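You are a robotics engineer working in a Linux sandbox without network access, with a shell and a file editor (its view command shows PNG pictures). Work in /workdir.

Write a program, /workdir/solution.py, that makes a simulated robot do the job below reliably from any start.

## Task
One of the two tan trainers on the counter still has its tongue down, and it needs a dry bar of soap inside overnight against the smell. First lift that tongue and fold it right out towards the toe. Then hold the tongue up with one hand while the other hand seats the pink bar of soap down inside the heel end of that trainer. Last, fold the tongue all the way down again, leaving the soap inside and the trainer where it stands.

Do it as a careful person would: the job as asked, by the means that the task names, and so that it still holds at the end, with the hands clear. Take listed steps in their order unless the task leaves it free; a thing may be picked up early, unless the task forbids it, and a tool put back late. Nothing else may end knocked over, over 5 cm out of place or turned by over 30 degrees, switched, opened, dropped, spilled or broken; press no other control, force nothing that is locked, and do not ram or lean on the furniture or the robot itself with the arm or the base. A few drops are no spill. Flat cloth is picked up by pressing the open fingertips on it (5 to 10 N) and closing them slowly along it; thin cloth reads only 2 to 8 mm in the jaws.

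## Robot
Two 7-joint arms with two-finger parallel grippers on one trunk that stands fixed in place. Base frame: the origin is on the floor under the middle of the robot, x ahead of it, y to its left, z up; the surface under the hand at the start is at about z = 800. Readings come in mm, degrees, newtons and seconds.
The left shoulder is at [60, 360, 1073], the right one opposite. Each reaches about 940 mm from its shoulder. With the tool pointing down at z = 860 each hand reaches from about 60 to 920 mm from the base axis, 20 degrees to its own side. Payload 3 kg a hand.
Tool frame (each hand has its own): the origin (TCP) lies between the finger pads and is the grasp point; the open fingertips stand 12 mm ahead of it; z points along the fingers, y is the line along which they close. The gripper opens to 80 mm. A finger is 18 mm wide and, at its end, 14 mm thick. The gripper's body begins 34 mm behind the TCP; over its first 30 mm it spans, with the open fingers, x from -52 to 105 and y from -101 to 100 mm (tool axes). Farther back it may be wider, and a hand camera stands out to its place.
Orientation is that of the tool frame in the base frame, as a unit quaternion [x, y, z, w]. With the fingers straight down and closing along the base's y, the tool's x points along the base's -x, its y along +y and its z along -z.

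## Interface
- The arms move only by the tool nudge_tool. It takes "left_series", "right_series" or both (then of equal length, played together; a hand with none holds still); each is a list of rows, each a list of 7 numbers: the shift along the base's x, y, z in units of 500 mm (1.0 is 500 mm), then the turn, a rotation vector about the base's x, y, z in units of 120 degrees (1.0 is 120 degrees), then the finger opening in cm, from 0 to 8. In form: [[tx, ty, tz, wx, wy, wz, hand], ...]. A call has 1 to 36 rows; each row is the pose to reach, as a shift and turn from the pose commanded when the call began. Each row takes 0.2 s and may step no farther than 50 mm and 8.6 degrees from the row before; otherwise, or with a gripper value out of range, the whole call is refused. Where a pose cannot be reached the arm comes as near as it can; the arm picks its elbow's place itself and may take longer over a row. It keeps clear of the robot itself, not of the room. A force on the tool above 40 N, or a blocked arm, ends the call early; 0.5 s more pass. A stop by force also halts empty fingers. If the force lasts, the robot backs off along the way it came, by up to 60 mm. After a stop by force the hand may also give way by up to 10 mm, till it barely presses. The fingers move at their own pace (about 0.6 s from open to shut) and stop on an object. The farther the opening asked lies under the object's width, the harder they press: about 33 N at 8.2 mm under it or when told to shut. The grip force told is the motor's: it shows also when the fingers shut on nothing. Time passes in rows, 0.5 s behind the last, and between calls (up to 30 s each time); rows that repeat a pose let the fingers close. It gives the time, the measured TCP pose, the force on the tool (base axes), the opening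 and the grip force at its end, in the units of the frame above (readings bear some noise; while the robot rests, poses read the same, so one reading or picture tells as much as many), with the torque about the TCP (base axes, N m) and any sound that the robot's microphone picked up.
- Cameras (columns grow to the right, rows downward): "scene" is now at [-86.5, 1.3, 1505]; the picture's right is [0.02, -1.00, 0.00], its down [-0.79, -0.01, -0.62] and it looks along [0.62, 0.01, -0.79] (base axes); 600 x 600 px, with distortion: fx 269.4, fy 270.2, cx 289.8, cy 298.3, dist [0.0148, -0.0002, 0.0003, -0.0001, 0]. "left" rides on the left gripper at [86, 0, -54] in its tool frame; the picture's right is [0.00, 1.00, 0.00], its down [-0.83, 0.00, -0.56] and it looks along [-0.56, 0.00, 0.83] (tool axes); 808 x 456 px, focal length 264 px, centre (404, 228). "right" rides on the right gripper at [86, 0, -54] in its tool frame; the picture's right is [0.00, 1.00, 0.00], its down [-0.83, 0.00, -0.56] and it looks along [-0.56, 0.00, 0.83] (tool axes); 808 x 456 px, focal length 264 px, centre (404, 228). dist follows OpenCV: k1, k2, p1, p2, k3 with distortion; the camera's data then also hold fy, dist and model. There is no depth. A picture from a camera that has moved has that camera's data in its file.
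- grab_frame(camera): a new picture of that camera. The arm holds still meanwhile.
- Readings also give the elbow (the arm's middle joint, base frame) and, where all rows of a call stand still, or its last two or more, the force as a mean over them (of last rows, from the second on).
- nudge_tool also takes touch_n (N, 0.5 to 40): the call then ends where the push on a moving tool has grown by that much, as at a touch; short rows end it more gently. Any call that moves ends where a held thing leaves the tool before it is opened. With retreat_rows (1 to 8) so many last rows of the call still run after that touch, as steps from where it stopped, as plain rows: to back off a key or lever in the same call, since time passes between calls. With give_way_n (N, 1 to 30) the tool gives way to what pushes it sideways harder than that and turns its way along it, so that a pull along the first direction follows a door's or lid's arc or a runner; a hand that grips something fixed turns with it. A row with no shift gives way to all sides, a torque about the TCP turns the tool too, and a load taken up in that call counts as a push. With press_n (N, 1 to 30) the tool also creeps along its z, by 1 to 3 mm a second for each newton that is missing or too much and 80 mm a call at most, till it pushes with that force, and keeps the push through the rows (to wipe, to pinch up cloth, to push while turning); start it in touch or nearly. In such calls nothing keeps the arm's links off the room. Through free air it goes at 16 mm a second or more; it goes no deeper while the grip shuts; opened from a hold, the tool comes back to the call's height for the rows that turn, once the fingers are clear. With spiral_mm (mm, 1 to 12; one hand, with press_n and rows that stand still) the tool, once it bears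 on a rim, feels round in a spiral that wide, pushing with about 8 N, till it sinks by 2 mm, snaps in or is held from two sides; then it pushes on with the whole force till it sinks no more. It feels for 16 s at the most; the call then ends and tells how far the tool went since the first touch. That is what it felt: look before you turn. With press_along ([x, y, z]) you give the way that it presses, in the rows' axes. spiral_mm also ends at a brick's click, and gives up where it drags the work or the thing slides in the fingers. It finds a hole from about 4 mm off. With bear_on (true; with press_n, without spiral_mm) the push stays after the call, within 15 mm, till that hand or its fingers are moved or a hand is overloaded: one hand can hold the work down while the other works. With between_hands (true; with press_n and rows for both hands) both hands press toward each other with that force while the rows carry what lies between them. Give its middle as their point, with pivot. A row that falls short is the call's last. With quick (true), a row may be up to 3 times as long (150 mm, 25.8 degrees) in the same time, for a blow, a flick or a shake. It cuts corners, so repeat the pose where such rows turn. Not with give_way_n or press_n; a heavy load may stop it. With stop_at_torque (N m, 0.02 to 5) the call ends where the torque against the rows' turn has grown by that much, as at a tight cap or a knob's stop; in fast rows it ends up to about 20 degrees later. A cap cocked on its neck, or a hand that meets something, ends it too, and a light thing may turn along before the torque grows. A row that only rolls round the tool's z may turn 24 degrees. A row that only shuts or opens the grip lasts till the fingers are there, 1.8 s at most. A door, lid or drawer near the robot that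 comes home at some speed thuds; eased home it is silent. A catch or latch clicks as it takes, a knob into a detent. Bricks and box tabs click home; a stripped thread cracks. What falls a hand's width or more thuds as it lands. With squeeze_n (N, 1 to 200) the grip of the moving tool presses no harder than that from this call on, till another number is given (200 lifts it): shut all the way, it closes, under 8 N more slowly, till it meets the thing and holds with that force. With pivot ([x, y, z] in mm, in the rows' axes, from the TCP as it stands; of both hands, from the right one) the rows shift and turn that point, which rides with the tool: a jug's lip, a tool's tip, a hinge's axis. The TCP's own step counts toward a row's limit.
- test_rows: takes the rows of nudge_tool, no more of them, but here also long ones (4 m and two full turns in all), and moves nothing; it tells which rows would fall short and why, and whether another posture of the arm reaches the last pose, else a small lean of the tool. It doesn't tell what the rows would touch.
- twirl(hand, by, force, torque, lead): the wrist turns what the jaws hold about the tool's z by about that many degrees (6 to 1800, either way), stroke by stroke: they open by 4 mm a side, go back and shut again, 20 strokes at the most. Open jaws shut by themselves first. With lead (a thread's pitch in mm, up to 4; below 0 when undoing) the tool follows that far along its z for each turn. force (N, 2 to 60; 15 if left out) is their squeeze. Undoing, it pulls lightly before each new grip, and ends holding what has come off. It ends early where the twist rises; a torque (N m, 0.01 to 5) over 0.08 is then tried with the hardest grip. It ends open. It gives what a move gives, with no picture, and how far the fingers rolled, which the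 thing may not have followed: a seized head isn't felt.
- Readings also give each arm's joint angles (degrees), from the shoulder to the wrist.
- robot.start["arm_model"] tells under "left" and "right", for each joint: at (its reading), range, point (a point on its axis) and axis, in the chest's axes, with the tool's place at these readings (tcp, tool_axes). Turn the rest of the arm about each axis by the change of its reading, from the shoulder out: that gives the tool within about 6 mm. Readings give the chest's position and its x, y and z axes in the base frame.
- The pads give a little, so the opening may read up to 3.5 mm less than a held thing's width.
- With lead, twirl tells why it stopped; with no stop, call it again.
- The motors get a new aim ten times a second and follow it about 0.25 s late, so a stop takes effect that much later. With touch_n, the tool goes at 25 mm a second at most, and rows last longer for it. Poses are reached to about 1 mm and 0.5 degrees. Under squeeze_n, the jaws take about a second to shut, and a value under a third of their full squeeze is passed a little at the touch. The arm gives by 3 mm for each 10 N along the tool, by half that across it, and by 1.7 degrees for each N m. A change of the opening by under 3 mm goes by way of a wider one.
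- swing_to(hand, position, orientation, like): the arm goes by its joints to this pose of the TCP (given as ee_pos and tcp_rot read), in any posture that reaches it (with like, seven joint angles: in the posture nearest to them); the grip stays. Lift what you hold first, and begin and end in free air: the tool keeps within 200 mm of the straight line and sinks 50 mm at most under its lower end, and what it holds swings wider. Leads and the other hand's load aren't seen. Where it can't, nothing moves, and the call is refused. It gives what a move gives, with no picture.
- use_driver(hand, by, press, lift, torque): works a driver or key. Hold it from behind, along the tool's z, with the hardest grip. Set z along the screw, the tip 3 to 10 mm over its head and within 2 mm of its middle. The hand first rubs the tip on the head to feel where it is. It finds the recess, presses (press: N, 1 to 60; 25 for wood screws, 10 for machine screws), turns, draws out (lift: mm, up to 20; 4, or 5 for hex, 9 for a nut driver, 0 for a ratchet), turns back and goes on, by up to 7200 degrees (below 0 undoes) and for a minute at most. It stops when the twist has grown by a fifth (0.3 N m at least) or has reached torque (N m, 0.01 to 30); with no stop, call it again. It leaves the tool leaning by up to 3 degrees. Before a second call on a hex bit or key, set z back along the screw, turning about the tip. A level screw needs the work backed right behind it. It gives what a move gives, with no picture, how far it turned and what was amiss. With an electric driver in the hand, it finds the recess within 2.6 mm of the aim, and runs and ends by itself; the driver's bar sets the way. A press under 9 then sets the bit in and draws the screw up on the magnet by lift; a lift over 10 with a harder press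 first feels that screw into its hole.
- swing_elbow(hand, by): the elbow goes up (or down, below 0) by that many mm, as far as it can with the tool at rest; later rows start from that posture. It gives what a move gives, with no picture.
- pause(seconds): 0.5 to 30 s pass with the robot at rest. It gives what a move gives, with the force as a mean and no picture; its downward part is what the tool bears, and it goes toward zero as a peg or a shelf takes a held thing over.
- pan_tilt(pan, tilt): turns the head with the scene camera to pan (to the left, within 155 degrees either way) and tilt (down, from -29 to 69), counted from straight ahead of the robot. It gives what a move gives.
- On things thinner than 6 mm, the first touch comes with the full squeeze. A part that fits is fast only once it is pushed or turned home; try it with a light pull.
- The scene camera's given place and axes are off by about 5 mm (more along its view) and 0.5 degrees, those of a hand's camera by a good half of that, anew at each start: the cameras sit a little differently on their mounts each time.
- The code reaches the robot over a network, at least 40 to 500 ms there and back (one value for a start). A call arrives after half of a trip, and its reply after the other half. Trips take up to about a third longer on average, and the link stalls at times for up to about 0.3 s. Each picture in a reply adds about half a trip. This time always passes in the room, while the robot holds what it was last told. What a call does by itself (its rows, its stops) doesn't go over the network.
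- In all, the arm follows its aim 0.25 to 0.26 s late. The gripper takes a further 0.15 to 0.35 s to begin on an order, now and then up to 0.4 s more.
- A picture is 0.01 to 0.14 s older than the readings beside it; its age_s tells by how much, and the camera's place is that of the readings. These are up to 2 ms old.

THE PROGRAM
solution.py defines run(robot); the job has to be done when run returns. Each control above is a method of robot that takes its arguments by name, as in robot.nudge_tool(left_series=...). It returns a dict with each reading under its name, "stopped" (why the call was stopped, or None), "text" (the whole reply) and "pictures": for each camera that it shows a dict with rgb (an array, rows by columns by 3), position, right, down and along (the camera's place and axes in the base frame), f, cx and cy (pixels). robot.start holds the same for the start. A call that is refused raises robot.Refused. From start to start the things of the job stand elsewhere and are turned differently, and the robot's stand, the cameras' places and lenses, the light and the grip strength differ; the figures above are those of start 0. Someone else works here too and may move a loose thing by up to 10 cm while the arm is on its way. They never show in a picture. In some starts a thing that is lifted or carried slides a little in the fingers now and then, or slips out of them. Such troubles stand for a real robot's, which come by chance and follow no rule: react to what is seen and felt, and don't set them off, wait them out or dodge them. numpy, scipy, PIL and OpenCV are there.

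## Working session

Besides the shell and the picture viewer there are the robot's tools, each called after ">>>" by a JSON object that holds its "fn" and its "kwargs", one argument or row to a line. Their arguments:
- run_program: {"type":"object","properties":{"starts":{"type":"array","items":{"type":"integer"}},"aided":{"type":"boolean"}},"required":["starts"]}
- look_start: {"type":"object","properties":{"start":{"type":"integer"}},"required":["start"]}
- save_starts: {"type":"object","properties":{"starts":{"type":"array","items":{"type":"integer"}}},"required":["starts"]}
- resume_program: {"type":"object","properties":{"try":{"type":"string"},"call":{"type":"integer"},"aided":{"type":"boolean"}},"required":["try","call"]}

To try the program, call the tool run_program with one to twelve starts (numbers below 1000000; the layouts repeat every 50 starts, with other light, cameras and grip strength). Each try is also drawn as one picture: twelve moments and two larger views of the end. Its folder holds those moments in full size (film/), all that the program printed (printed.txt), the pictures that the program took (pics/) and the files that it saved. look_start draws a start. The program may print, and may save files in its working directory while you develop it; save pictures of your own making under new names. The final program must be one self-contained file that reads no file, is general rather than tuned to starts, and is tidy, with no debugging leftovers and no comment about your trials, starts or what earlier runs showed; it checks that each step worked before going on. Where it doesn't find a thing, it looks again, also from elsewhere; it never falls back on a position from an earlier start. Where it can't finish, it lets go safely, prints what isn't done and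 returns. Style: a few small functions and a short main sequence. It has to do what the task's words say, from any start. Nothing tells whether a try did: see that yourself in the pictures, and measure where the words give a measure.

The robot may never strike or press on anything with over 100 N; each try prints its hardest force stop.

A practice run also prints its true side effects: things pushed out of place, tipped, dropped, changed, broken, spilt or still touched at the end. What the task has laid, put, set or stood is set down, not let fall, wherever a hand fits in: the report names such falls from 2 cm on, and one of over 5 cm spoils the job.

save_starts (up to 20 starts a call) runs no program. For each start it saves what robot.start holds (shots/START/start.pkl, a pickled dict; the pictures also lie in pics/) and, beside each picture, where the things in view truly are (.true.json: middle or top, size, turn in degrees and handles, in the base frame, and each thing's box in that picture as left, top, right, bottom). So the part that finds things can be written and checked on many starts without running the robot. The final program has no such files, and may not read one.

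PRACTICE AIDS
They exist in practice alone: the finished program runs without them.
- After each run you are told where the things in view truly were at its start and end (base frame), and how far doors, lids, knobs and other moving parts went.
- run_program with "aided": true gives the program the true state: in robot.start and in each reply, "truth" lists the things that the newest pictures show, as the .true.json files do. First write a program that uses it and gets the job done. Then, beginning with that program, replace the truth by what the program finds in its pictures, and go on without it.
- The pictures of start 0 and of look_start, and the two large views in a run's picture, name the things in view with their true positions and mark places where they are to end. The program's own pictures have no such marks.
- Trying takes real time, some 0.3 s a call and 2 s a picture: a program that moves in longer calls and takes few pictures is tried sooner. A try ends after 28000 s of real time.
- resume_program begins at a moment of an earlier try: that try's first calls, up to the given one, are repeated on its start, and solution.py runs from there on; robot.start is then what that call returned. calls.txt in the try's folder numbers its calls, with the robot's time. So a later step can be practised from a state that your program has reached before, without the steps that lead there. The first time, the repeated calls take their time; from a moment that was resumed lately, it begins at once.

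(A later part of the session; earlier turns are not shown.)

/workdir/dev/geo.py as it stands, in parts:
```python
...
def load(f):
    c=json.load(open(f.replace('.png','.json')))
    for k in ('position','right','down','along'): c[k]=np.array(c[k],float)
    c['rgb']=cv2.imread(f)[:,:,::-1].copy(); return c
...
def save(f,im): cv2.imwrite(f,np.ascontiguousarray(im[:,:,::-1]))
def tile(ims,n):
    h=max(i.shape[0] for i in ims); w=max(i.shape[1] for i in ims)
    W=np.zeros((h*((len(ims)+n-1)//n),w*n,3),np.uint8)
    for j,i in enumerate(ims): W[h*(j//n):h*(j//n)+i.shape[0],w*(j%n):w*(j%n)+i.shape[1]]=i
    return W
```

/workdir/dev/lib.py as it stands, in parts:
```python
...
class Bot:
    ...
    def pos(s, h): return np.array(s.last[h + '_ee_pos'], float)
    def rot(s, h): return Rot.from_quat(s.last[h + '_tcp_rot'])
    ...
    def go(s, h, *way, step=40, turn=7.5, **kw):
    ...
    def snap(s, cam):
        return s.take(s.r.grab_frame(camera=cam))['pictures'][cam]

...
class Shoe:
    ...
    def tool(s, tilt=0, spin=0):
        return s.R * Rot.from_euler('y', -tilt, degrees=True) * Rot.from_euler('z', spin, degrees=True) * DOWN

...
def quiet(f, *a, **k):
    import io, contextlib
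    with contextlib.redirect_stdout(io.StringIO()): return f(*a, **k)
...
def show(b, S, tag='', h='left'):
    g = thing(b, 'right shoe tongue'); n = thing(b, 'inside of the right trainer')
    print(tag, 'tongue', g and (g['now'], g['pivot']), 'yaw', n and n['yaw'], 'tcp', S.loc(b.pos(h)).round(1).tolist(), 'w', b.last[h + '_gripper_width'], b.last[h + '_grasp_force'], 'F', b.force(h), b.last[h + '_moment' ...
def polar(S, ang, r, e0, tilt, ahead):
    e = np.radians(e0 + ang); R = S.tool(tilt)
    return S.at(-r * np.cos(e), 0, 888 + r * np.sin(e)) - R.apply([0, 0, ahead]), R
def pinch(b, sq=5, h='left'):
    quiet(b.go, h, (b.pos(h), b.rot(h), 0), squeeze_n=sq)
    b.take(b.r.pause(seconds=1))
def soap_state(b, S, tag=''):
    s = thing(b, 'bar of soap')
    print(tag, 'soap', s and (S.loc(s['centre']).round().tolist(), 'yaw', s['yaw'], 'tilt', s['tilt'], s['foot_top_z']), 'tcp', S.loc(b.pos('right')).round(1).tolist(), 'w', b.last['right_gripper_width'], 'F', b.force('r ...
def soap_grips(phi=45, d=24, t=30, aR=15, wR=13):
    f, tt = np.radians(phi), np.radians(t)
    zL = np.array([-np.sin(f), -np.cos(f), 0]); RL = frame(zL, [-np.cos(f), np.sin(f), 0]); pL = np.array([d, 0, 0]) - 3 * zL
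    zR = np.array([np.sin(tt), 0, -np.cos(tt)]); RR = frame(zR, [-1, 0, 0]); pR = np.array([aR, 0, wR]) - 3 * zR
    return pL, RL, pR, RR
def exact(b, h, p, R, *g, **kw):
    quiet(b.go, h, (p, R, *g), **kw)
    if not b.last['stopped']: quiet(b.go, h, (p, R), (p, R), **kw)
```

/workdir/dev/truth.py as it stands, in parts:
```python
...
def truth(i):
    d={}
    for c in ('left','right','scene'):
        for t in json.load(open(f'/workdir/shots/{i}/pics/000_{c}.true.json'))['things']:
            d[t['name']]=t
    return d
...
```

```bash
cd /workdir; r=$(ls -d runs/*|tail -1); head -8 $r/printed.txt | cut -c1-200;  python3 -c "
import sys; sys.path.insert(0,'dev')
from geo import *
fs=sorted(glob.glob('$r/pics/*.png'))[3:]
print(fs)
ims=[cv2.resize(load(f)['rgb'][:456 if 'scene' not in f else 340],(606,342)) for f in fs[1:]]
save('dev/m.png',tile(ims,2))"
```

```text
left to [ 459.  -131.7  868.1] at [ 459.5 -130.8  869.2] rot err 0.4 F [-1.3 -0.8  0.2] w 80.1 stop None pics []
[ 0.02177498 -0.26957853 -0.92132034] None [28.5, 60.8, 22.7, 66.9, 7.6, 90.7, 38.3]
 tongue (-0.0, [760.0, 73.0, 888.0]) yaw 8.0 tcp [-326.7, -161.0, 817.9] w 53.2 21.6 F [ 0.2 -0.3 -0.4] [0.02, -0.02, 0.01] None
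 soap ([-352.0, -154.0, 815.0], 'yaw', -6.0, 'tilt', 0, [800.0, 830.0]) tcp [-426.2, -436.0, 1150.6] w 79.8 F [-0.4, 0.4, -0.3] 
left to [ 459.  -131.7  978.1] at [ 460.  -133.5  977.9] rot err 0.2 F [-0.7  0.2 -1.6] w 53.2 stop None pics []
 soap ([-351.0, -156.0, 975.0], 'yaw', -6.0, 'tilt', 0, [960.0, 990.0]) tcp [-426.1, -436.1, 1150.5] w 79.8 F [0.0, 0.7, -0.7] 
[0.1, 1.2, 32.9, 139.0, 98.3, 50.7, -20.2]
 soap ([-333.0, -69.0, 1003.0], 'yaw', 50.0, 'tilt', 56, [971.0, 1036.0]) tcp [-426.2, -436.3, 1150.5] w 79.8 F [-1.0, -0.1, 0.0] 
['runs/015_start16/pics/010_left.png', 'runs/015_start16/pics/014_left.png', 'runs/015_start16/pics/017_right.png', 'runs/015_start16/pics/022_right.png', 'runs/015_start16/pics/023_left.png', 'runs/015_start16/pics/024_scene.png', 'runs/015_start16/pics/031_right.png']
```

View /workdir/dev/m.png

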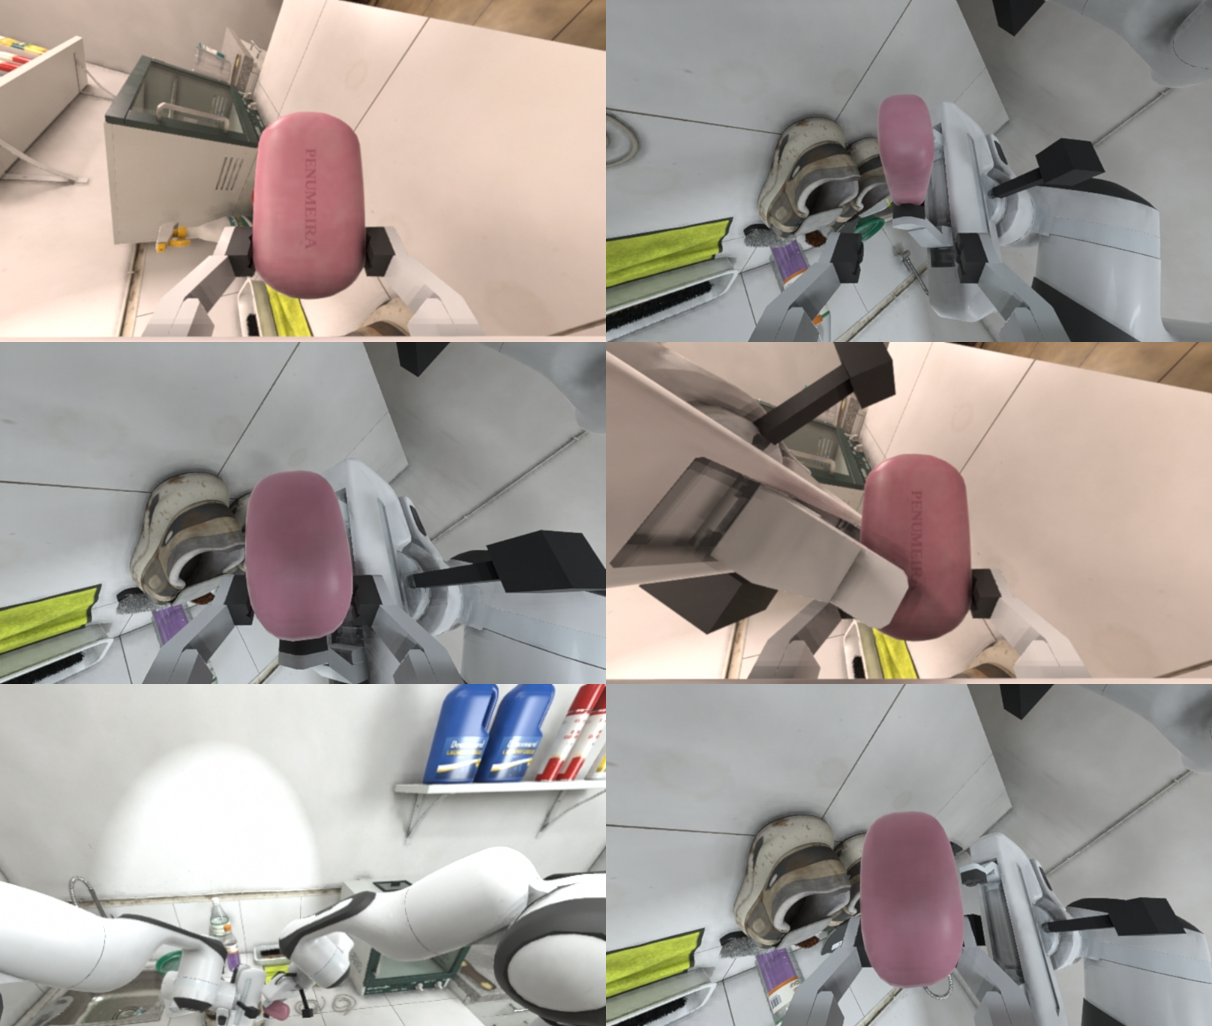

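```bash
cd /workdir; ls dev runs; cat dev/lib.py
```

```text
dev:
e1.py
e10.py
e11.py
e2.py
e3.py
e4.py
e5.py
e6.py
e7.py
e8.py
e9.py
follow.py
geo.py
hand_over.py
kin.py
lib.py
m.png
m0.png
m1.png
truth.py

runs:
004_start0
005_start0
006_start0
007_start0
008_start0
009_start0
010_start0
011_start0
012_start0
013_start0
014_start31
015_start16
import numpy as np, cv2
from scipy.spatial.transform import Rotation as Rot

DOWN = Rot.from_quat([0, 1, 0, 0])

def unit(v):
    v = np.asarray(v, float)
    return v / np.linalg.norm(v)

def frame(z, x):
    z = unit(z); x = np.asarray(x, float); x = unit(x - z * (x @ z))
    return Rot.from_matrix(np.column_stack([x, np.cross(z, x), z]))

CAM_P = np.array([86., 0, -54]); CAM_A = np.array([-.563, 0, .826]); CAM_D = np.array([-.826, 0, -.563])

def cam_pose(eye, at, down):
    """tool pose that puts the camera at eye looking at 'at', picture's down along 'down'"""
    W = frame(np.subtract(at, eye), down); T = frame(CAM_A, CAM_D)
    R = W * T.inv()
    return np.asarray(eye, float) - R.apply(CAM_P), R

class Bot:
    def __init__(s, robot):
        s.r = robot; s.last = dict(robot.start)
        s.grip = {h: s.last[h + '_gripper_width'] for h in ('left', 'right')}
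    def take(s, o):
        s.last.update(o); return o
    def pos(s, h): return np.array(s.last[h + '_ee_pos'], float)
    def rot(s, h): return Rot.from_quat(s.last[h + '_tcp_rot'])
    def force(s, h): return np.array(s.last[h + '_wrist_force'], float)
    def rows(s, h, way, step=40, turn=7.5):
        p0, r0 = s.pos(h), s.rot(h); p, r = p0, r0; out = []
        for w in way:
            q, t = np.asarray(w[0], float), w[1]
            g = w[2] if len(w) > 2 else s.grip[h]
            s.grip[h] = g
            d = (t * r.inv()).as_rotvec()
            n = max(1, int(np.ceil(max(np.linalg.norm(q - p) / step, np.degrees(np.linalg.norm(d)) / turn))))
            for k in range(1, n + 1):
                rr = Rot.from_rotvec(d * k / n) * r
                out.append([*((p + (q - p) * k / n - p0) / 500), *(np.degrees((rr * r0.inv()).as_rotvec()) / 120), min(8, g / 10)])
            p, r = q, t
        return [[float(x) for x in row] for row in out]
    def go(s, h, *way, step=40, turn=7.5, **kw):
        rows = s.rows(h, way, step, turn)
        if len(rows) > 36:
            if len(way) > 1:
                for w in way: o = s.go(h, w, step=step, turn=turn, **kw)
                return o
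            rows = rows[:36]; print('CUT')
        o = s.take(s.r.nudge_tool(**{h + '_series': rows}, **kw))
        print(h, 'to', np.round(way[-1][0], 1), 'at', s.pos(h), 'rot err %.1f' % np.degrees((s.rot(h) * way[-1][1].inv()).magnitude()), 'F', s.force(h), 'w', s.last[h + '_gripper_width'], 'stop', o['stopped'], 'pics', list(o.get('pictures', {})))
        return o
    def snap(s, cam):
        return s.take(s.r.grab_frame(camera=cam))['pictures'][cam]

def thing(b, name):
    for t in b.last.get('truth', []):
        if t['name'] == name: return t

class Shoe:
    def __init__(s, pivot, yaw):
        s.o = np.array([pivot[0], pivot[1], 0.]); s.R = Rot.from_euler('z', yaw, degrees=True)
    def at(s, u, v, z): return s.o + s.R.apply([u, v, z])
    def loc(s, p): return s.R.inv().apply(np.asarray(p, float) - s.o)
    def tool(s, tilt=0, spin=0):
        return s.R * Rot.from_euler('y', -tilt, degrees=True) * Rot.from_euler('z', spin, degrees=True) * DOWN

def true_shoe(b):
    g = thing(b, 'right shoe tongue')
    return Shoe(g['pivot'], np.degrees(np.arctan2(-g['axis'][0], g['axis'][1])))
def quiet(f, *a, **k):
    import io, contextlib
    with contextlib.redirect_stdout(io.StringIO()): return f(*a, **k)
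def tongue_pose(S, ang, tilt, u0=-68, z0=906, ahead=6):
    r = np.hypot(u0, z0 - 888); e = np.arctan2(z0 - 888, -u0) + np.radians(ang)
    R = S.tool(tilt)
    return S.at(-r * np.cos(e), 0, 888 + r * np.sin(e)) - R.apply([0, 0, ahead]), R
def show(b, S, tag='', h='left'):
    g = thing(b, 'right shoe tongue'); n = thing(b, 'inside of the right trainer')
    print(tag, 'tongue', g and (g['now'], g['pivot']), 'yaw', n and n['yaw'], 'tcp', S.loc(b.pos(h)).round(1).tolist(), 'w', b.last[h + '_gripper_width'], b.last[h + '_grasp_force'], 'F', b.force(h), b.last[h + '_moment'], b.last['stopped'])
def polar(S, ang, r, e0, tilt, ahead):
    e = np.radians(e0 + ang); R = S.tool(tilt)
    return S.at(-r * np.cos(e), 0, 888 + r * np.sin(e)) - R.apply([0, 0, ahead]), R
def pinch(b, sq=5, h='left'):
    quiet(b.go, h, (b.pos(h), b.rot(h), 0), squeeze_n=sq)
    b.take(b.r.pause(seconds=1))
def soap_state(b, S, tag=''):
    s = thing(b, 'bar of soap')
    print(tag, 'soap', s and (S.loc(s['centre']).round().tolist(), 'yaw', s['yaw'], 'tilt', s['tilt'], s['foot_top_z']), 'tcp', S.loc(b.pos('right')).round(1).tolist(), 'w', b.last['right_gripper_width'], 'F', b.force('right').tolist(), (b.last['stopped'] or '')[:20])
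def soap_grips(phi=45, d=24, t=30, aR=15, wR=13):
    f, tt = np.radians(phi), np.radians(t)
    zL = np.array([-np.sin(f), -np.cos(f), 0]); RL = frame(zL, [-np.cos(f), np.sin(f), 0]); pL = np.array([d, 0, 0]) - 3 * zL
    zR = np.array([np.sin(tt), 0, -np.cos(tt)]); RR = frame(zR, [-1, 0, 0]); pR = np.array([aR, 0, wR]) - 3 * zR
    return pL, RL, pR, RR
def exact(b, h, p, R, *g, **kw):
    quiet(b.go, h, (p, R, *g), **kw)
    if not b.last['stopped']: quiet(b.go, h, (p, R), (p, R), **kw)
```

```bash
cd /workdir; cat dev/e11.py; echo ------; cat dev/geo.py; echo ------; cat dev/truth.py; echo -----; cat dev/kin.py; ls runs/015_start16 runs/015_start16/pics; cat runs/015_start16/calls.txt
```

```text
def run(robot):
    b = Bot(robot)
    S = true_shoe(b)
    s = thing(b, 'bar of soap'); P = Shoe(s['centre'], s['yaw']); R = P.tool(-45)
    pL, RL, pR, RR = soap_grips()
    p = P.at(24, 0, 816) - R.apply([0, 0, 3])
    quiet(b.go, 'right', ([400, -420, 1150], DOWN))
    b.go('left', (p + [0, 0, 220], P.tool(-20)), (p + [0, 0, 50], R))
    exact(b, 'left', p, R, touch_n=4); print(b.pos('left') - p, b.last['stopped'], b.last['left_joint angles'])
    pinch(b, 30, 'left'); show(b, S); soap_state(b, S)
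    b.go('left', (p + [0, 0, 160], R)); b.snap('left'); soap_state(b, S)
    W = Rot.from_euler('z', 50, degrees=True) * Rot.from_euler('x', 35, degrees=True); c = np.array([440, -40, 1005])
    exact(b, 'left', c + W.apply(pL), W * RL); print(b.last['left_joint angles']); b.snap('left'); soap_state(b, S)
    print(thing(b, 'bar of soap'))
    q, Q = c + W.apply(pR), W * RR
    b.go('right', (q - Q.apply([0, 0, 150]), Q, 48))
    b.go('right', (q - Q.apply([0, 0, 60]), Q)); b.snap('right')
    print(robot.test_rows(right_series=b.rows('right', [(q, Q)], step=5))['text'])
    exact(b, 'right', q, Q, touch_n=3); print(b.pos('right') - q, b.last['stopped'], b.last['right_joint angles']); b.snap('right'); b.snap('left'); b.snap('scene')
    pinch(b, 30, 'right'); show(b, S, h='right'); soap_state(b, S)
    quiet(b.go, 'left', (b.pos('left'), b.rot('left'), 66)); b.take(robot.pause(seconds=.5))
    b.go('left', (b.pos('left') - b.rot('left').apply([0, 0, 80]), b.rot('left')), touch_n=3)
    show(b, S, h='right'); print(thing(b, 'bar of soap')); b.snap('right')
------
import json,glob,numpy as np,cv2
from scipy.spatial.transform import Rotation as Rot
def load(f):
    c=json.load(open(f.replace('.png','.json')))
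    for k in ('position','right','down','along'): c[k]=np.array(c[k],float)
    c['rgb']=cv2.imread(f)[:,:,::-1].copy(); return c
def proj(c,P):
    d=np.asarray(P,float)-c['position']; z=d@c['along']; x=d@c['right']/z; y=d@c['down']/z
    if 'dist' in c:
        k1,k2,p1,p2,k3=c['dist']; r=x*x+y*y; g=1+k1*r+k2*r*r+k3*r**3
        x,y=x*g+2*p1*x*y+p2*(r+2*x*x),y*g+p1*(r+2*y*y)+2*p2*x*y
    return np.stack([c['cx']+c['f']*x,c['cy']+c.get('fy',c['f'])*y],-1)
def ortho(c,o,u,v,ur,vr,s=4,grid=10):
    U,V=np.meshgrid(np.arange(ur[0],ur[1],1/s),np.arange(vr[1],vr[0],-1/s))
    P=np.asarray(o,float)+U[...,None]*np.asarray(u,float)+V[...,None]*np.asarray(v,float)
    m=proj(c,P).astype(np.float32)
    im=cv2.remap(c['rgb'],m[...,0],m[...,1],cv2.INTER_CUBIC)
    if grid:
        g=im.copy()
        for a in range(int(np.ceil(ur[0]/grid))*grid,ur[1],grid):
            x=int((a-ur[0])*s); cv2.line(g,(x,0),(x,g.shape[0]),(255,0,0) if a%(5*grid)==0 else (0,160,255),1)
        for a in range(int(np.ceil(vr[0]/grid))*grid,vr[1],grid):
            y=int((vr[1]-a)*s); cv2.line(g,(0,y),(g.shape[1],y),(255,0,0) if a%(5*grid)==0 else (0,160,255),1)
        im=cv2.addWeighted(im,.7,g,.3,0)
        for a in range(int(np.ceil(ur[0]/50))*50,ur[1],50): cv2.putText(im,str(a),(int((a-ur[0])*s)+2,12),0,.45,(255,0,0),1)
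        for a in range(int(np.ceil(vr[0]/50))*50,vr[1],50): cv2.putText(im,str(a),(2,int((vr[1]-a)*s)-2),0,.45,(255,0,0),1)
    return im
def save(f,im): cv2.imwrite(f,np.ascontiguousarray(im[:,:,::-1]))
def tile(ims,n):
    h=max(i.shape[0] for i in ims); w=max(i.shape[1] for i in ims)
    W=np.zeros((h*((len(ims)+n-1)//n),w*n,3),np.uint8)
    for j,i in enumerate(ims): W[h*(j//n):h*(j//n)+i.shape[0],w*(j%n):w*(j%n)+i.shape[1]]=i
    return W
------
import json,pickle,numpy as np
def truth(i):
    d={}
    for c in ('left','right','scene'):
        for t in json.load(open(f'/workdir/shots/{i}/pics/000_{c}.true.json'))['things']:
            d[t['name']]=t
    return d
def start(i): return pickle.load(open(f'/workdir/shots/{i}/start.pkl','rb'))
if __name__=='__main__':
    names={}
    for i in range(50):
        d=truth(i); s=start(i)
        for n in d: names[n]=names.get(n,0)+1
        out=f'{i:2d} '
        for side in ('left','right'):
            t=d.get(side+' tan trainer'); g=d.get(side+' shoe tongue')
            out+=f"{side[0]} {[int(x) for x in t['centre']]} y{t['yaw']:3.0f}" if t else 'none'
            out+=f" a{g['now']:4.0f} | " if g else ' none | '
        t=d.get('bar of soap')
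        out+=f"soap {[int(x) for x in t['centre']]} {[int(x) for x in t['size']]} y{t['yaw']:4.0f}" if t else 'no soap'
        print(out, [int(x) for x in s['left_ee_pos']],[int(x) for x in s['right_ee_pos']], s['head pan, tilt'])
    print(names)
-----
import pickle,numpy as np
from scipy.spatial.transform import Rotation as Rot
from scipy.optimize import least_squares
M=pickle.load(open('/workdir/shots/0/start.pkl','rb'))['arm_model']
C=np.array([0,0,1073.])
def fk(h,q):
    m=M[h]; R=np.eye(3); t=np.zeros(3); pts=[]
    for p,a,q0,qq in zip(m['point'],m['axis'],m['at'],q):
        p=np.array(p); a=np.array(a)/np.linalg.norm(a)
        pts.append(R@p+t+C)
        r=Rot.from_rotvec(a*np.radians(qq-q0)).as_matrix()
        t=R@(p-r@p)+t; R=R@r
    return R@np.array(m['tcp'])+t+C, Rot.from_matrix(R@np.array(m['tool_axes']).T), np.array(pts)
def ik(h,p,R,q0,w=.02):
    rg=np.array(M[h]['range']); mid=rg.mean(1); half=(rg[:,1]-rg[:,0])/2
    def f(q):
        a,b,_=fk(h,q)
        return np.r_[a-p,(b*R.inv()).as_rotvec()*300,w*(q-q0),2*((q-mid)/half)**3]
    s=least_squares(f,np.clip(q0,rg[:,0]+1,rg[:,1]-1),bounds=(rg[:,0],rg[:,1]),max_nfev=60)
    return s.x,np.linalg.norm(s.fun[:6]),np.min(half-np.abs(s.x-mid))
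def box(lo,hi,s=4):
    ax=[np.linspace(a,b,max(2,int((b-a)/s)+1)) for a,b in zip(lo,hi)]
    P=np.stack(np.meshgrid(*ax,indexing='ij'),-1); m=np.ones(P.shape[:3],bool); m[1:-1,1:-1,1:-1]=False
    return P[m]
def hand(g):
    out={'body':np.vstack([box((-22,-102,-60),(22,102,-34)),box((-30,-98,-100),(30,98,-60))]),'box':box((-52,-16,-75),(-25,16,-38)),'cam':np.vstack([box((72,-15,-75),(105,15,-42)),box((25,-5,-95),(75,5,-65))]),'link':box((-45,-45,-260),(45,45,-100),8)}
    f=np.vstack([box((-9,0,-6),(9,14,12),3),box((-10,5,-15),(10,20,-6),3),box((-10.5,10,-34),(10.5,26,-15),3)])+[0,g/2,0]
    out['finger']=np.vstack([f,f*[1,-1,1]]); return out
runs/015_start16:
calls.txt
film
film.png
pics
printed.txt
solution.py

runs/015_start16/pics:
000_left.json
000_left.png
000_right.json
000_right.png
000_scene.json
000_scene.png
010_left.json
010_left.png
014_left.json
014_left.png
017_right.json
017_right.png
022_right.json
022_right.png
023_left.json
023_left.png
024_scene.json
024_scene.png
031_right.json
031_right.png
1 2.1 s nudge_tool
2 5.8 s nudge_tool
3 8.4 s nudge_tool
4 9.5 s nudge_tool
5 11.4 s nudge_tool
6 13.1 s pause
7 14.7 s nudge_tool
8 14.8 s grab_frame
9 17.8 s nudge_tool
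10 18.8 s nudge_tool
11 18.9 s grab_frame
12 21.3 s nudge_tool
13 22.5 s nudge_tool
14 22.7 s grab_frame
15 22.9 s test_rows
16 25.8 s nudge_tool
17 26.8 s nudge_tool
18 27.0 s grab_frame
19 27.2 s grab_frame
20 27.4 s grab_frame
21 29.2 s nudge_tool
22 30.9 s pause
23 32.5 s nudge_tool
24 33.6 s pause
25 37.4 s nudge_tool
26 37.5 s grab_frame
```

```bash
cd /workdir; cat runs/015_start16/printed.txt; cat dev/e9.py; echo ----; cat dev/e10.py; echo; cat dev/e6.py
```

```text
left to [ 459.  -131.7  868.1] at [ 459.5 -130.8  869.2] rot err 0.4 F [-1.3 -0.8  0.2] w 80.1 stop None pics []
[ 0.02177498 -0.26957853 -0.92132034] None [28.5, 60.8, 22.7, 66.9, 7.6, 90.7, 38.3]
 tongue (-0.0, [760.0, 73.0, 888.0]) yaw 8.0 tcp [-326.7, -161.0, 817.9] w 53.2 21.6 F [ 0.2 -0.3 -0.4] [0.02, -0.02, 0.01] None
 soap ([-352.0, -154.0, 815.0], 'yaw', -6.0, 'tilt', 0, [800.0, 830.0]) tcp [-426.2, -436.0, 1150.6] w 79.8 F [-0.4, 0.4, -0.3] 
left to [ 459.  -131.7  978.1] at [ 460.  -133.5  977.9] rot err 0.2 F [-0.7  0.2 -1.6] w 53.2 stop None pics []
 soap ([-351.0, -156.0, 975.0], 'yaw', -6.0, 'tilt', 0, [960.0, 990.0]) tcp [-426.1, -436.1, 1150.5] w 79.8 F [0.0, 0.7, -0.7] 
[0.1, 1.2, 32.9, 139.0, 98.3, 50.7, -20.2]
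 soap ([-333.0, -69.0, 1003.0], 'yaw', 50.0, 'tilt', 56, [971.0, 1036.0]) tcp [-426.2, -436.3, 1150.5] w 79.8 F [-1.0, -0.1, 0.0] 
{'name': 'bar of soap', 'centre': [440.0, -42.0, 1003.0], 'size': [87.0, 57.0, 30.0], 'yaw': 50.0, 'tilt': 56, 'foot_top_z': [971.0, 1036.0]}
right to [ 464.4 -140.8 1124.2] at [ 466.5 -142.7 1126.2] rot err 0.2 F [-0.4 -0.5  0.7] w 48.1 stop None pics []
right to [ 459.1  -77.5 1060.3] at [ 456.4  -76.  1056.8] rot err 0.1 F [ 0.1 -0.3 -0.3] w 48.1 stop None pics []
every row is in reach
[-0.4311941  -0.19077917 -0.07719602] None [44.2, -6.8, -12.8, 140.9, 64.0, 42.7, -57.2]
 tongue (-0.0, [760.0, 73.0, 888.0]) yaw None tcp [-316.6, -65.3, 1016.8] w 28.3 21.9 F [ 0.  -0.9 -0.1] [0.03, 0.03, -0.01] None
 soap ([-334.0, -68.0, 1004.0], 'yaw', 50.0, 'tilt', 55, [971.0, 1036.0]) tcp [-316.6, -65.3, 1016.8] w 28.3 F [0.0, -0.9, -0.1] 
left to [ 454.9   53.7 1037.6] at [ 453.4   54.5 1036.6] rot err 0.0 F [ 0.5 -0.5  0.2] w 66.1 stop None pics []
 tongue (-0.0, [760.0, 73.0, 888.0]) yaw None tcp [-316.6, -65.2, 1016.8] w 27.8 22.2 F [-0.1 -0.5  0.3] [0.02, 0.0, 0.0] None
{'name': 'bar of soap', 'centre': [439.0, -41.0, 1004.0], 'size': [87.0, 57.0, 30.0], 'yaw': 50.0, 'tilt': 55, 'foot_top_z': [971.0, 1036.0]}
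PHI, ALPHA, D, U = -30, 65, 26, -136
def run(robot):
    b = Bot(robot); b.grip['left'] = 0
    S = true_shoe(b)
    p, L = b.pos('left'), b.rot('left')
    quiet(b.go, 'left', (p, L, 80)); quiet(b.go, 'left', (p + [-40, 0, 110], L), ([500, 400, 1150], DOWN))
    s = thing(b, 'bar of soap'); P = Shoe(s['centre'], s['yaw']); R = P.tool(PHI)
    p = P.at(D, 0, 815) - R.apply([0, 0, 4])
    quiet(b.go, 'right', (p + [0, 0, 150], R), (p + [0, 0, 40], R))
    quiet(b.go, 'right', (p, R), touch_n=4)
    pinch(b, 25, 'right'); soap_state(b, S)
    quiet(b.go, 'right', (p + [0, 0, 200], R))
    R = S.tool(PHI + ALPHA)
    quiet(b.go, 'right', (S.at(U, 0, 1030), R)); quiet(b.go, 'right', (S.at(U, 0, 990), R)); soap_state(b, S)
    quiet(b.go, 'right', (S.at(U, 0, 900), R), touch_n=4, step=5); soap_state(b, S, 'down')
    b.snap('right')
    quiet(b.go, 'right', (b.pos('right') + [0, 0, 1], R, 66)); b.take(robot.pause(seconds=1.5)); soap_state(b, S, 'released')
    quiet(b.go, 'right', (S.at(-100, 0, 1010), S.tool(0), 80)); b.snap('right'); soap_state(b, S)
----
def run(robot):
    b = Bot(robot)
    S = true_shoe(b)
    quiet(b.go, 'right', ([350, -300, 1100], DOWN))
    for tau in (30, 22, 15):
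        p, R = polar(S, 155, 90, 15, tau, 3)
        quiet(b.go, 'left', (p + [-30, 0, 100], R))
        b.go('left', (p, R)); print('tau', tau, b.last['left_joint angles'], b.last['left_elbow'])
        for t in (20, 30, 40, 50):
            Rr = S.tool(t); q = S.at(-142 + 20 * np.sin(np.radians(t)), 0, 890)
            rows = b.rows('right', [(S.at(-260, -100, 1000), Rr), (S.at(-180, 0, 970), Rr), (q, Rr)], step=30)
            o = robot.test_rows(right_series=rows)
            print(' t', t, len(rows), o['text'][:330])

def polar(S, ang, r, e0, tilt, ahead):
    e = np.radians(e0 + ang); R = S.tool(tilt)
    return S.at(-r * np.cos(e), 0, 888 + r * np.sin(e)) - R.apply([0, 0, ahead]), R
def pinch(b, sq=5):
    quiet(b.go, 'left', (b.pos('left'), b.rot('left'), 0), squeeze_n=sq)
    b.take(b.r.pause(seconds=1))
def run(robot):
    b = Bot(robot)
    S = true_shoe(b)
    quiet(b.go, 'right', ([450, -300, 1150], DOWN))
    R = S.tool(0)
    quiet(b.go, 'left', (S.at(-80, 0, 1050), R), (S.at(-80, 0, 950), R))
    for u in (-82, -88, -94):
        quiet(b.go, 'left', (S.at(u, 0, 935), R, 80))
        for z in (908, 905, 902):
            p = S.at(u, 0, z + 12)
            o = quiet(b.go, 'left', (p, R, 80), (p, R, 80), touch_n=4)
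            if o['stopped']: print('stop', S.loc(b.pos('left')).round(1)); break
            pinch(b, 4); show(b, S, (u, z))
            quiet(b.go, 'left', (p, R, 80))
    quiet(b.go, 'left', (S.at(-72, 0, 935), R, 80))
    quiet(b.go, 'left', (S.at(-72, 0, 913), R, 80), touch_n=4)
    pinch(b)
    d = np.array([9, 0, 3.]); 
    quiet(b.go, 'left', *[(polar(S, a, 84, 15, 0, 0)[0] + S.R.apply(d), R) for a in range(5, 41, 5)])
    show(b, S, 'lifted')
    quiet(b.go, 'left', (b.pos('left'), R, 80))
    for r in (60, 70, 76, 82, 88, 94, 100, 106, 112):
        S = true_shoe(b); a = thing(b, 'right shoe tongue')['now']
        p, R = polar(S, a, r, 15, 0, 3)
        if r < 76: continue
        quiet(b.go, 'left', (p, R, 80), (p, R, 80), touch_n=4)
        pinch(b, 4); show(b, S, r)
        quiet(b.go, 'left', (p, R, 80))
    S = true_shoe(b); a = thing(b, 'right shoe tongue')['now']
    p, R = polar(S, a, 90, 15, 0, 3)
    quiet(b.go, 'left', (p, R, 80), (p, R, 80), touch_n=4)
    pinch(b, 6)
    for a1 in (60, 80, 100, 120, 140, 150, 160):
        quiet(b.go, 'left', *[polar(S, x, 90, 15, max(0, x - 80) / 4, 3) for x in np.linspace(a, a1, 5)[1:]]); a = a1
        b.take(robot.pause(seconds=1)); show(b, S, a1)
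        if b.last['left_gripper_width'] < 58: break
    b.snap('left'); b.snap('scene')
```

View /workdir/runs/015_start16/film.png

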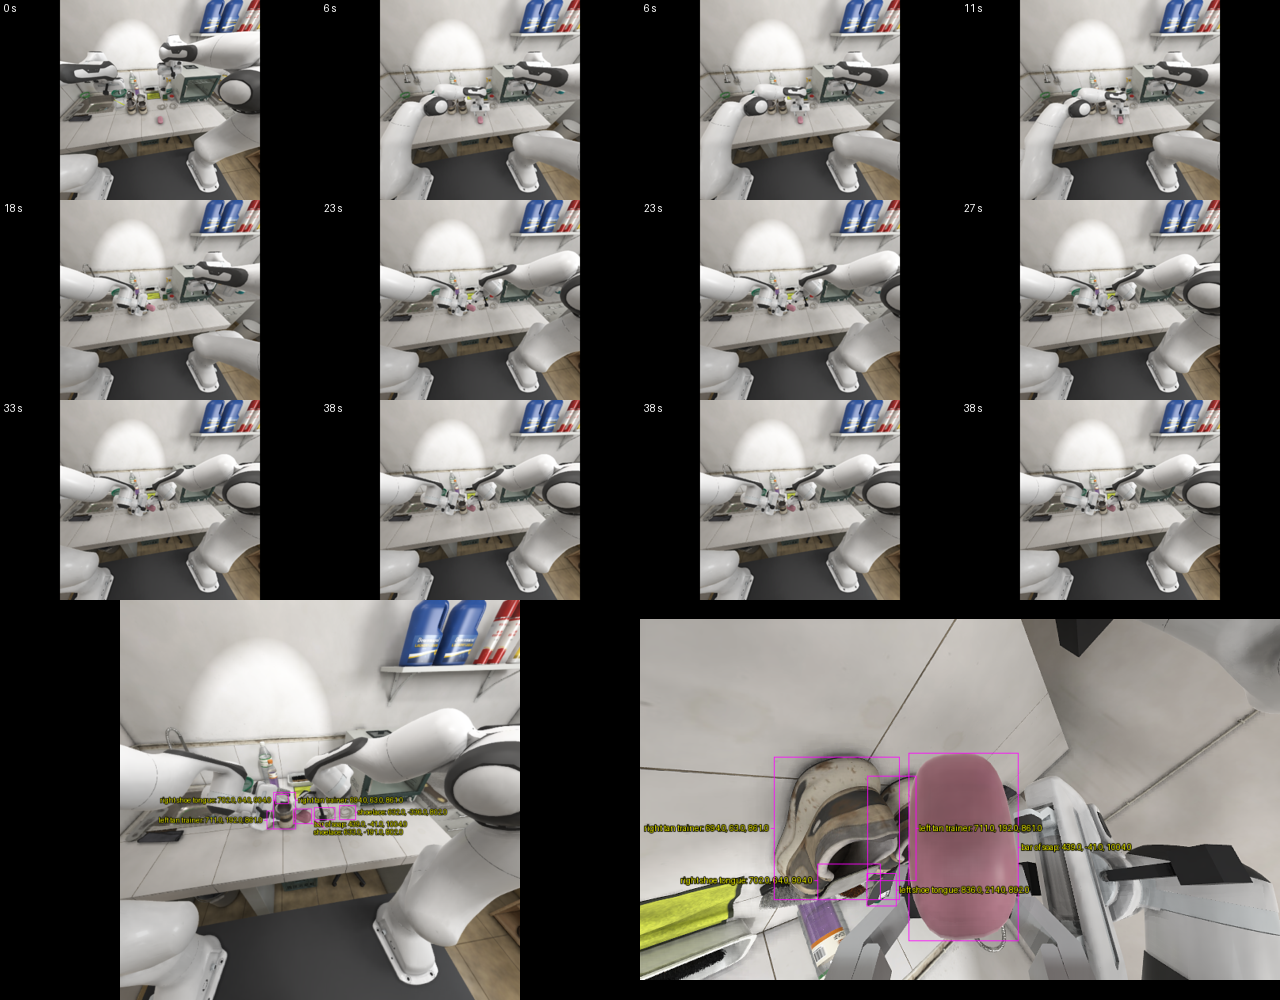

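```bash
cd /workdir; python3 -c "
import sys; sys.path.insert(0,'dev')
from truth import *
d=truth(16)
for k,v in d.items():
    if any(w in k for w in ('trainer','tongue','soap')): print(v)
print(list(d))
"
cat > dev/e12.py <<'E'
T, UC = 30, -143
def run(robot):
    b = Bot(robot); b.grip['right'] = 0
    S = Shoe([760, 73], 8)
    pL, RL, pR, RR = soap_grips()
    # right hand back, left to the tongue
    b.go('right', ([400, -200, 1080], S.tool(T)))
    R = S.tool(0)
    b.go('left', (b.pos('left') + [0, 60, 60], b.rot('left'), 80), (S.at(-88, 0, 1050), R), (S.at(-88, 0, 960), R))
    b.snap('left')
    p, R = polar(S, 0, 90, 15, 0, 3)
    exact(b, 'left', p, R, touch_n=4); pinch(b, 6); show(b, S)
    a = 0
    for a1 in (30, 60, 80, 100, 120, 140, 155):
        quiet(b.go, 'left', *[polar(S, x, 90, 15, max(0, x - 95) / 4, 3) for x in np.linspace(a, a1, 5)[1:]]); a = a1
        show(b, S, a1)
        if b.last['left_gripper_width'] < 58: return
    R = S.tool(T)
    at = lambda u, z: S.at(u + pR[0], 0, z + pR[2])
    b.go('right', (at(-260, 1000), R), (at(UC, 975), R))
    exact(b, 'right', at(UC, 960), R); b.snap('right'); b.snap('left'); soap_state(b, S)
    for z in (930, 900, 885, 875, 870, 866, 862):
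        quiet(b.go, 'right', (at(UC, z), R), touch_n=4, step=8); soap_state(b, S, z)
        if b.last['stopped']: break
    b.snap('right'); b.snap('left'); show(b, S)
E
cat dev/lib.py dev/e12.py > solution.py
```

```text
{'name': 'right shoe tongue', 'centre': [702.0, 64.0, 904.0], 'handles': [[663.0, 59.0, 911.0]], 'moves': 'turns', 'axis': [-0.14, 0.99, 0.0], 'pivot': [760.0, 73.0, 888.0], 'now': -0.0, 'shut_open': [0.0, 160.0], 'box': [233, 291, 252, 305]}
{'name': 'bar of soap', 'centre': [433.0, -129.0, 815.0], 'size': [87.0, 57.0, 30.0], 'yaw': -6.0, 'tilt': 0, 'foot_top_z': [800.0, 830.0], 'box': [293, 348, 309, 372]}
{'name': 'inside of the right trainer', 'top': [695.0, 61.0, 836.0], 'size': [276.0, 92.0], 'yaw': 8.0}
{'name': 'left tan trainer', 'centre': [711.0, 192.0, 861.0], 'size': [309.0, 118.0, 121.0], 'yaw': 10.0, 'tilt': 0, 'foot_top_z': [800.0, 921.0], 'box': [195, 288, 230, 344]}
{'name': 'right tan trainer', 'centre': [694.0, 63.0, 861.0], 'size': [309.0, 117.0, 121.0], 'yaw': 8.0, 'tilt': 0, 'foot_top_z': [800.0, 921.0], 'box': [229, 288, 263, 343]}
{'name': 'left shoe tongue', 'centre': [836.0, 214.0, 892.0], 'handles': [[875.0, 221.0, 899.0]], 'moves': 'turns', 'axis': [-0.18, 0.98, 0.0], 'pivot': [776.0, 203.0, 888.0], 'now': 159.7, 'shut_open': [0.0, 160.0], 'box': [200, 275, 216, 293]}
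['right shoe tongue', 'bar of soap', 'inside of the right trainer', 'left tan trainer', 'toothbrush', 'tile cleaner bottle trigger', 'right tan trainer', 'clear plastic box', 'shoelace', 'left shoe tongue', 'clear lid', 'dryer door', 'dial']
```

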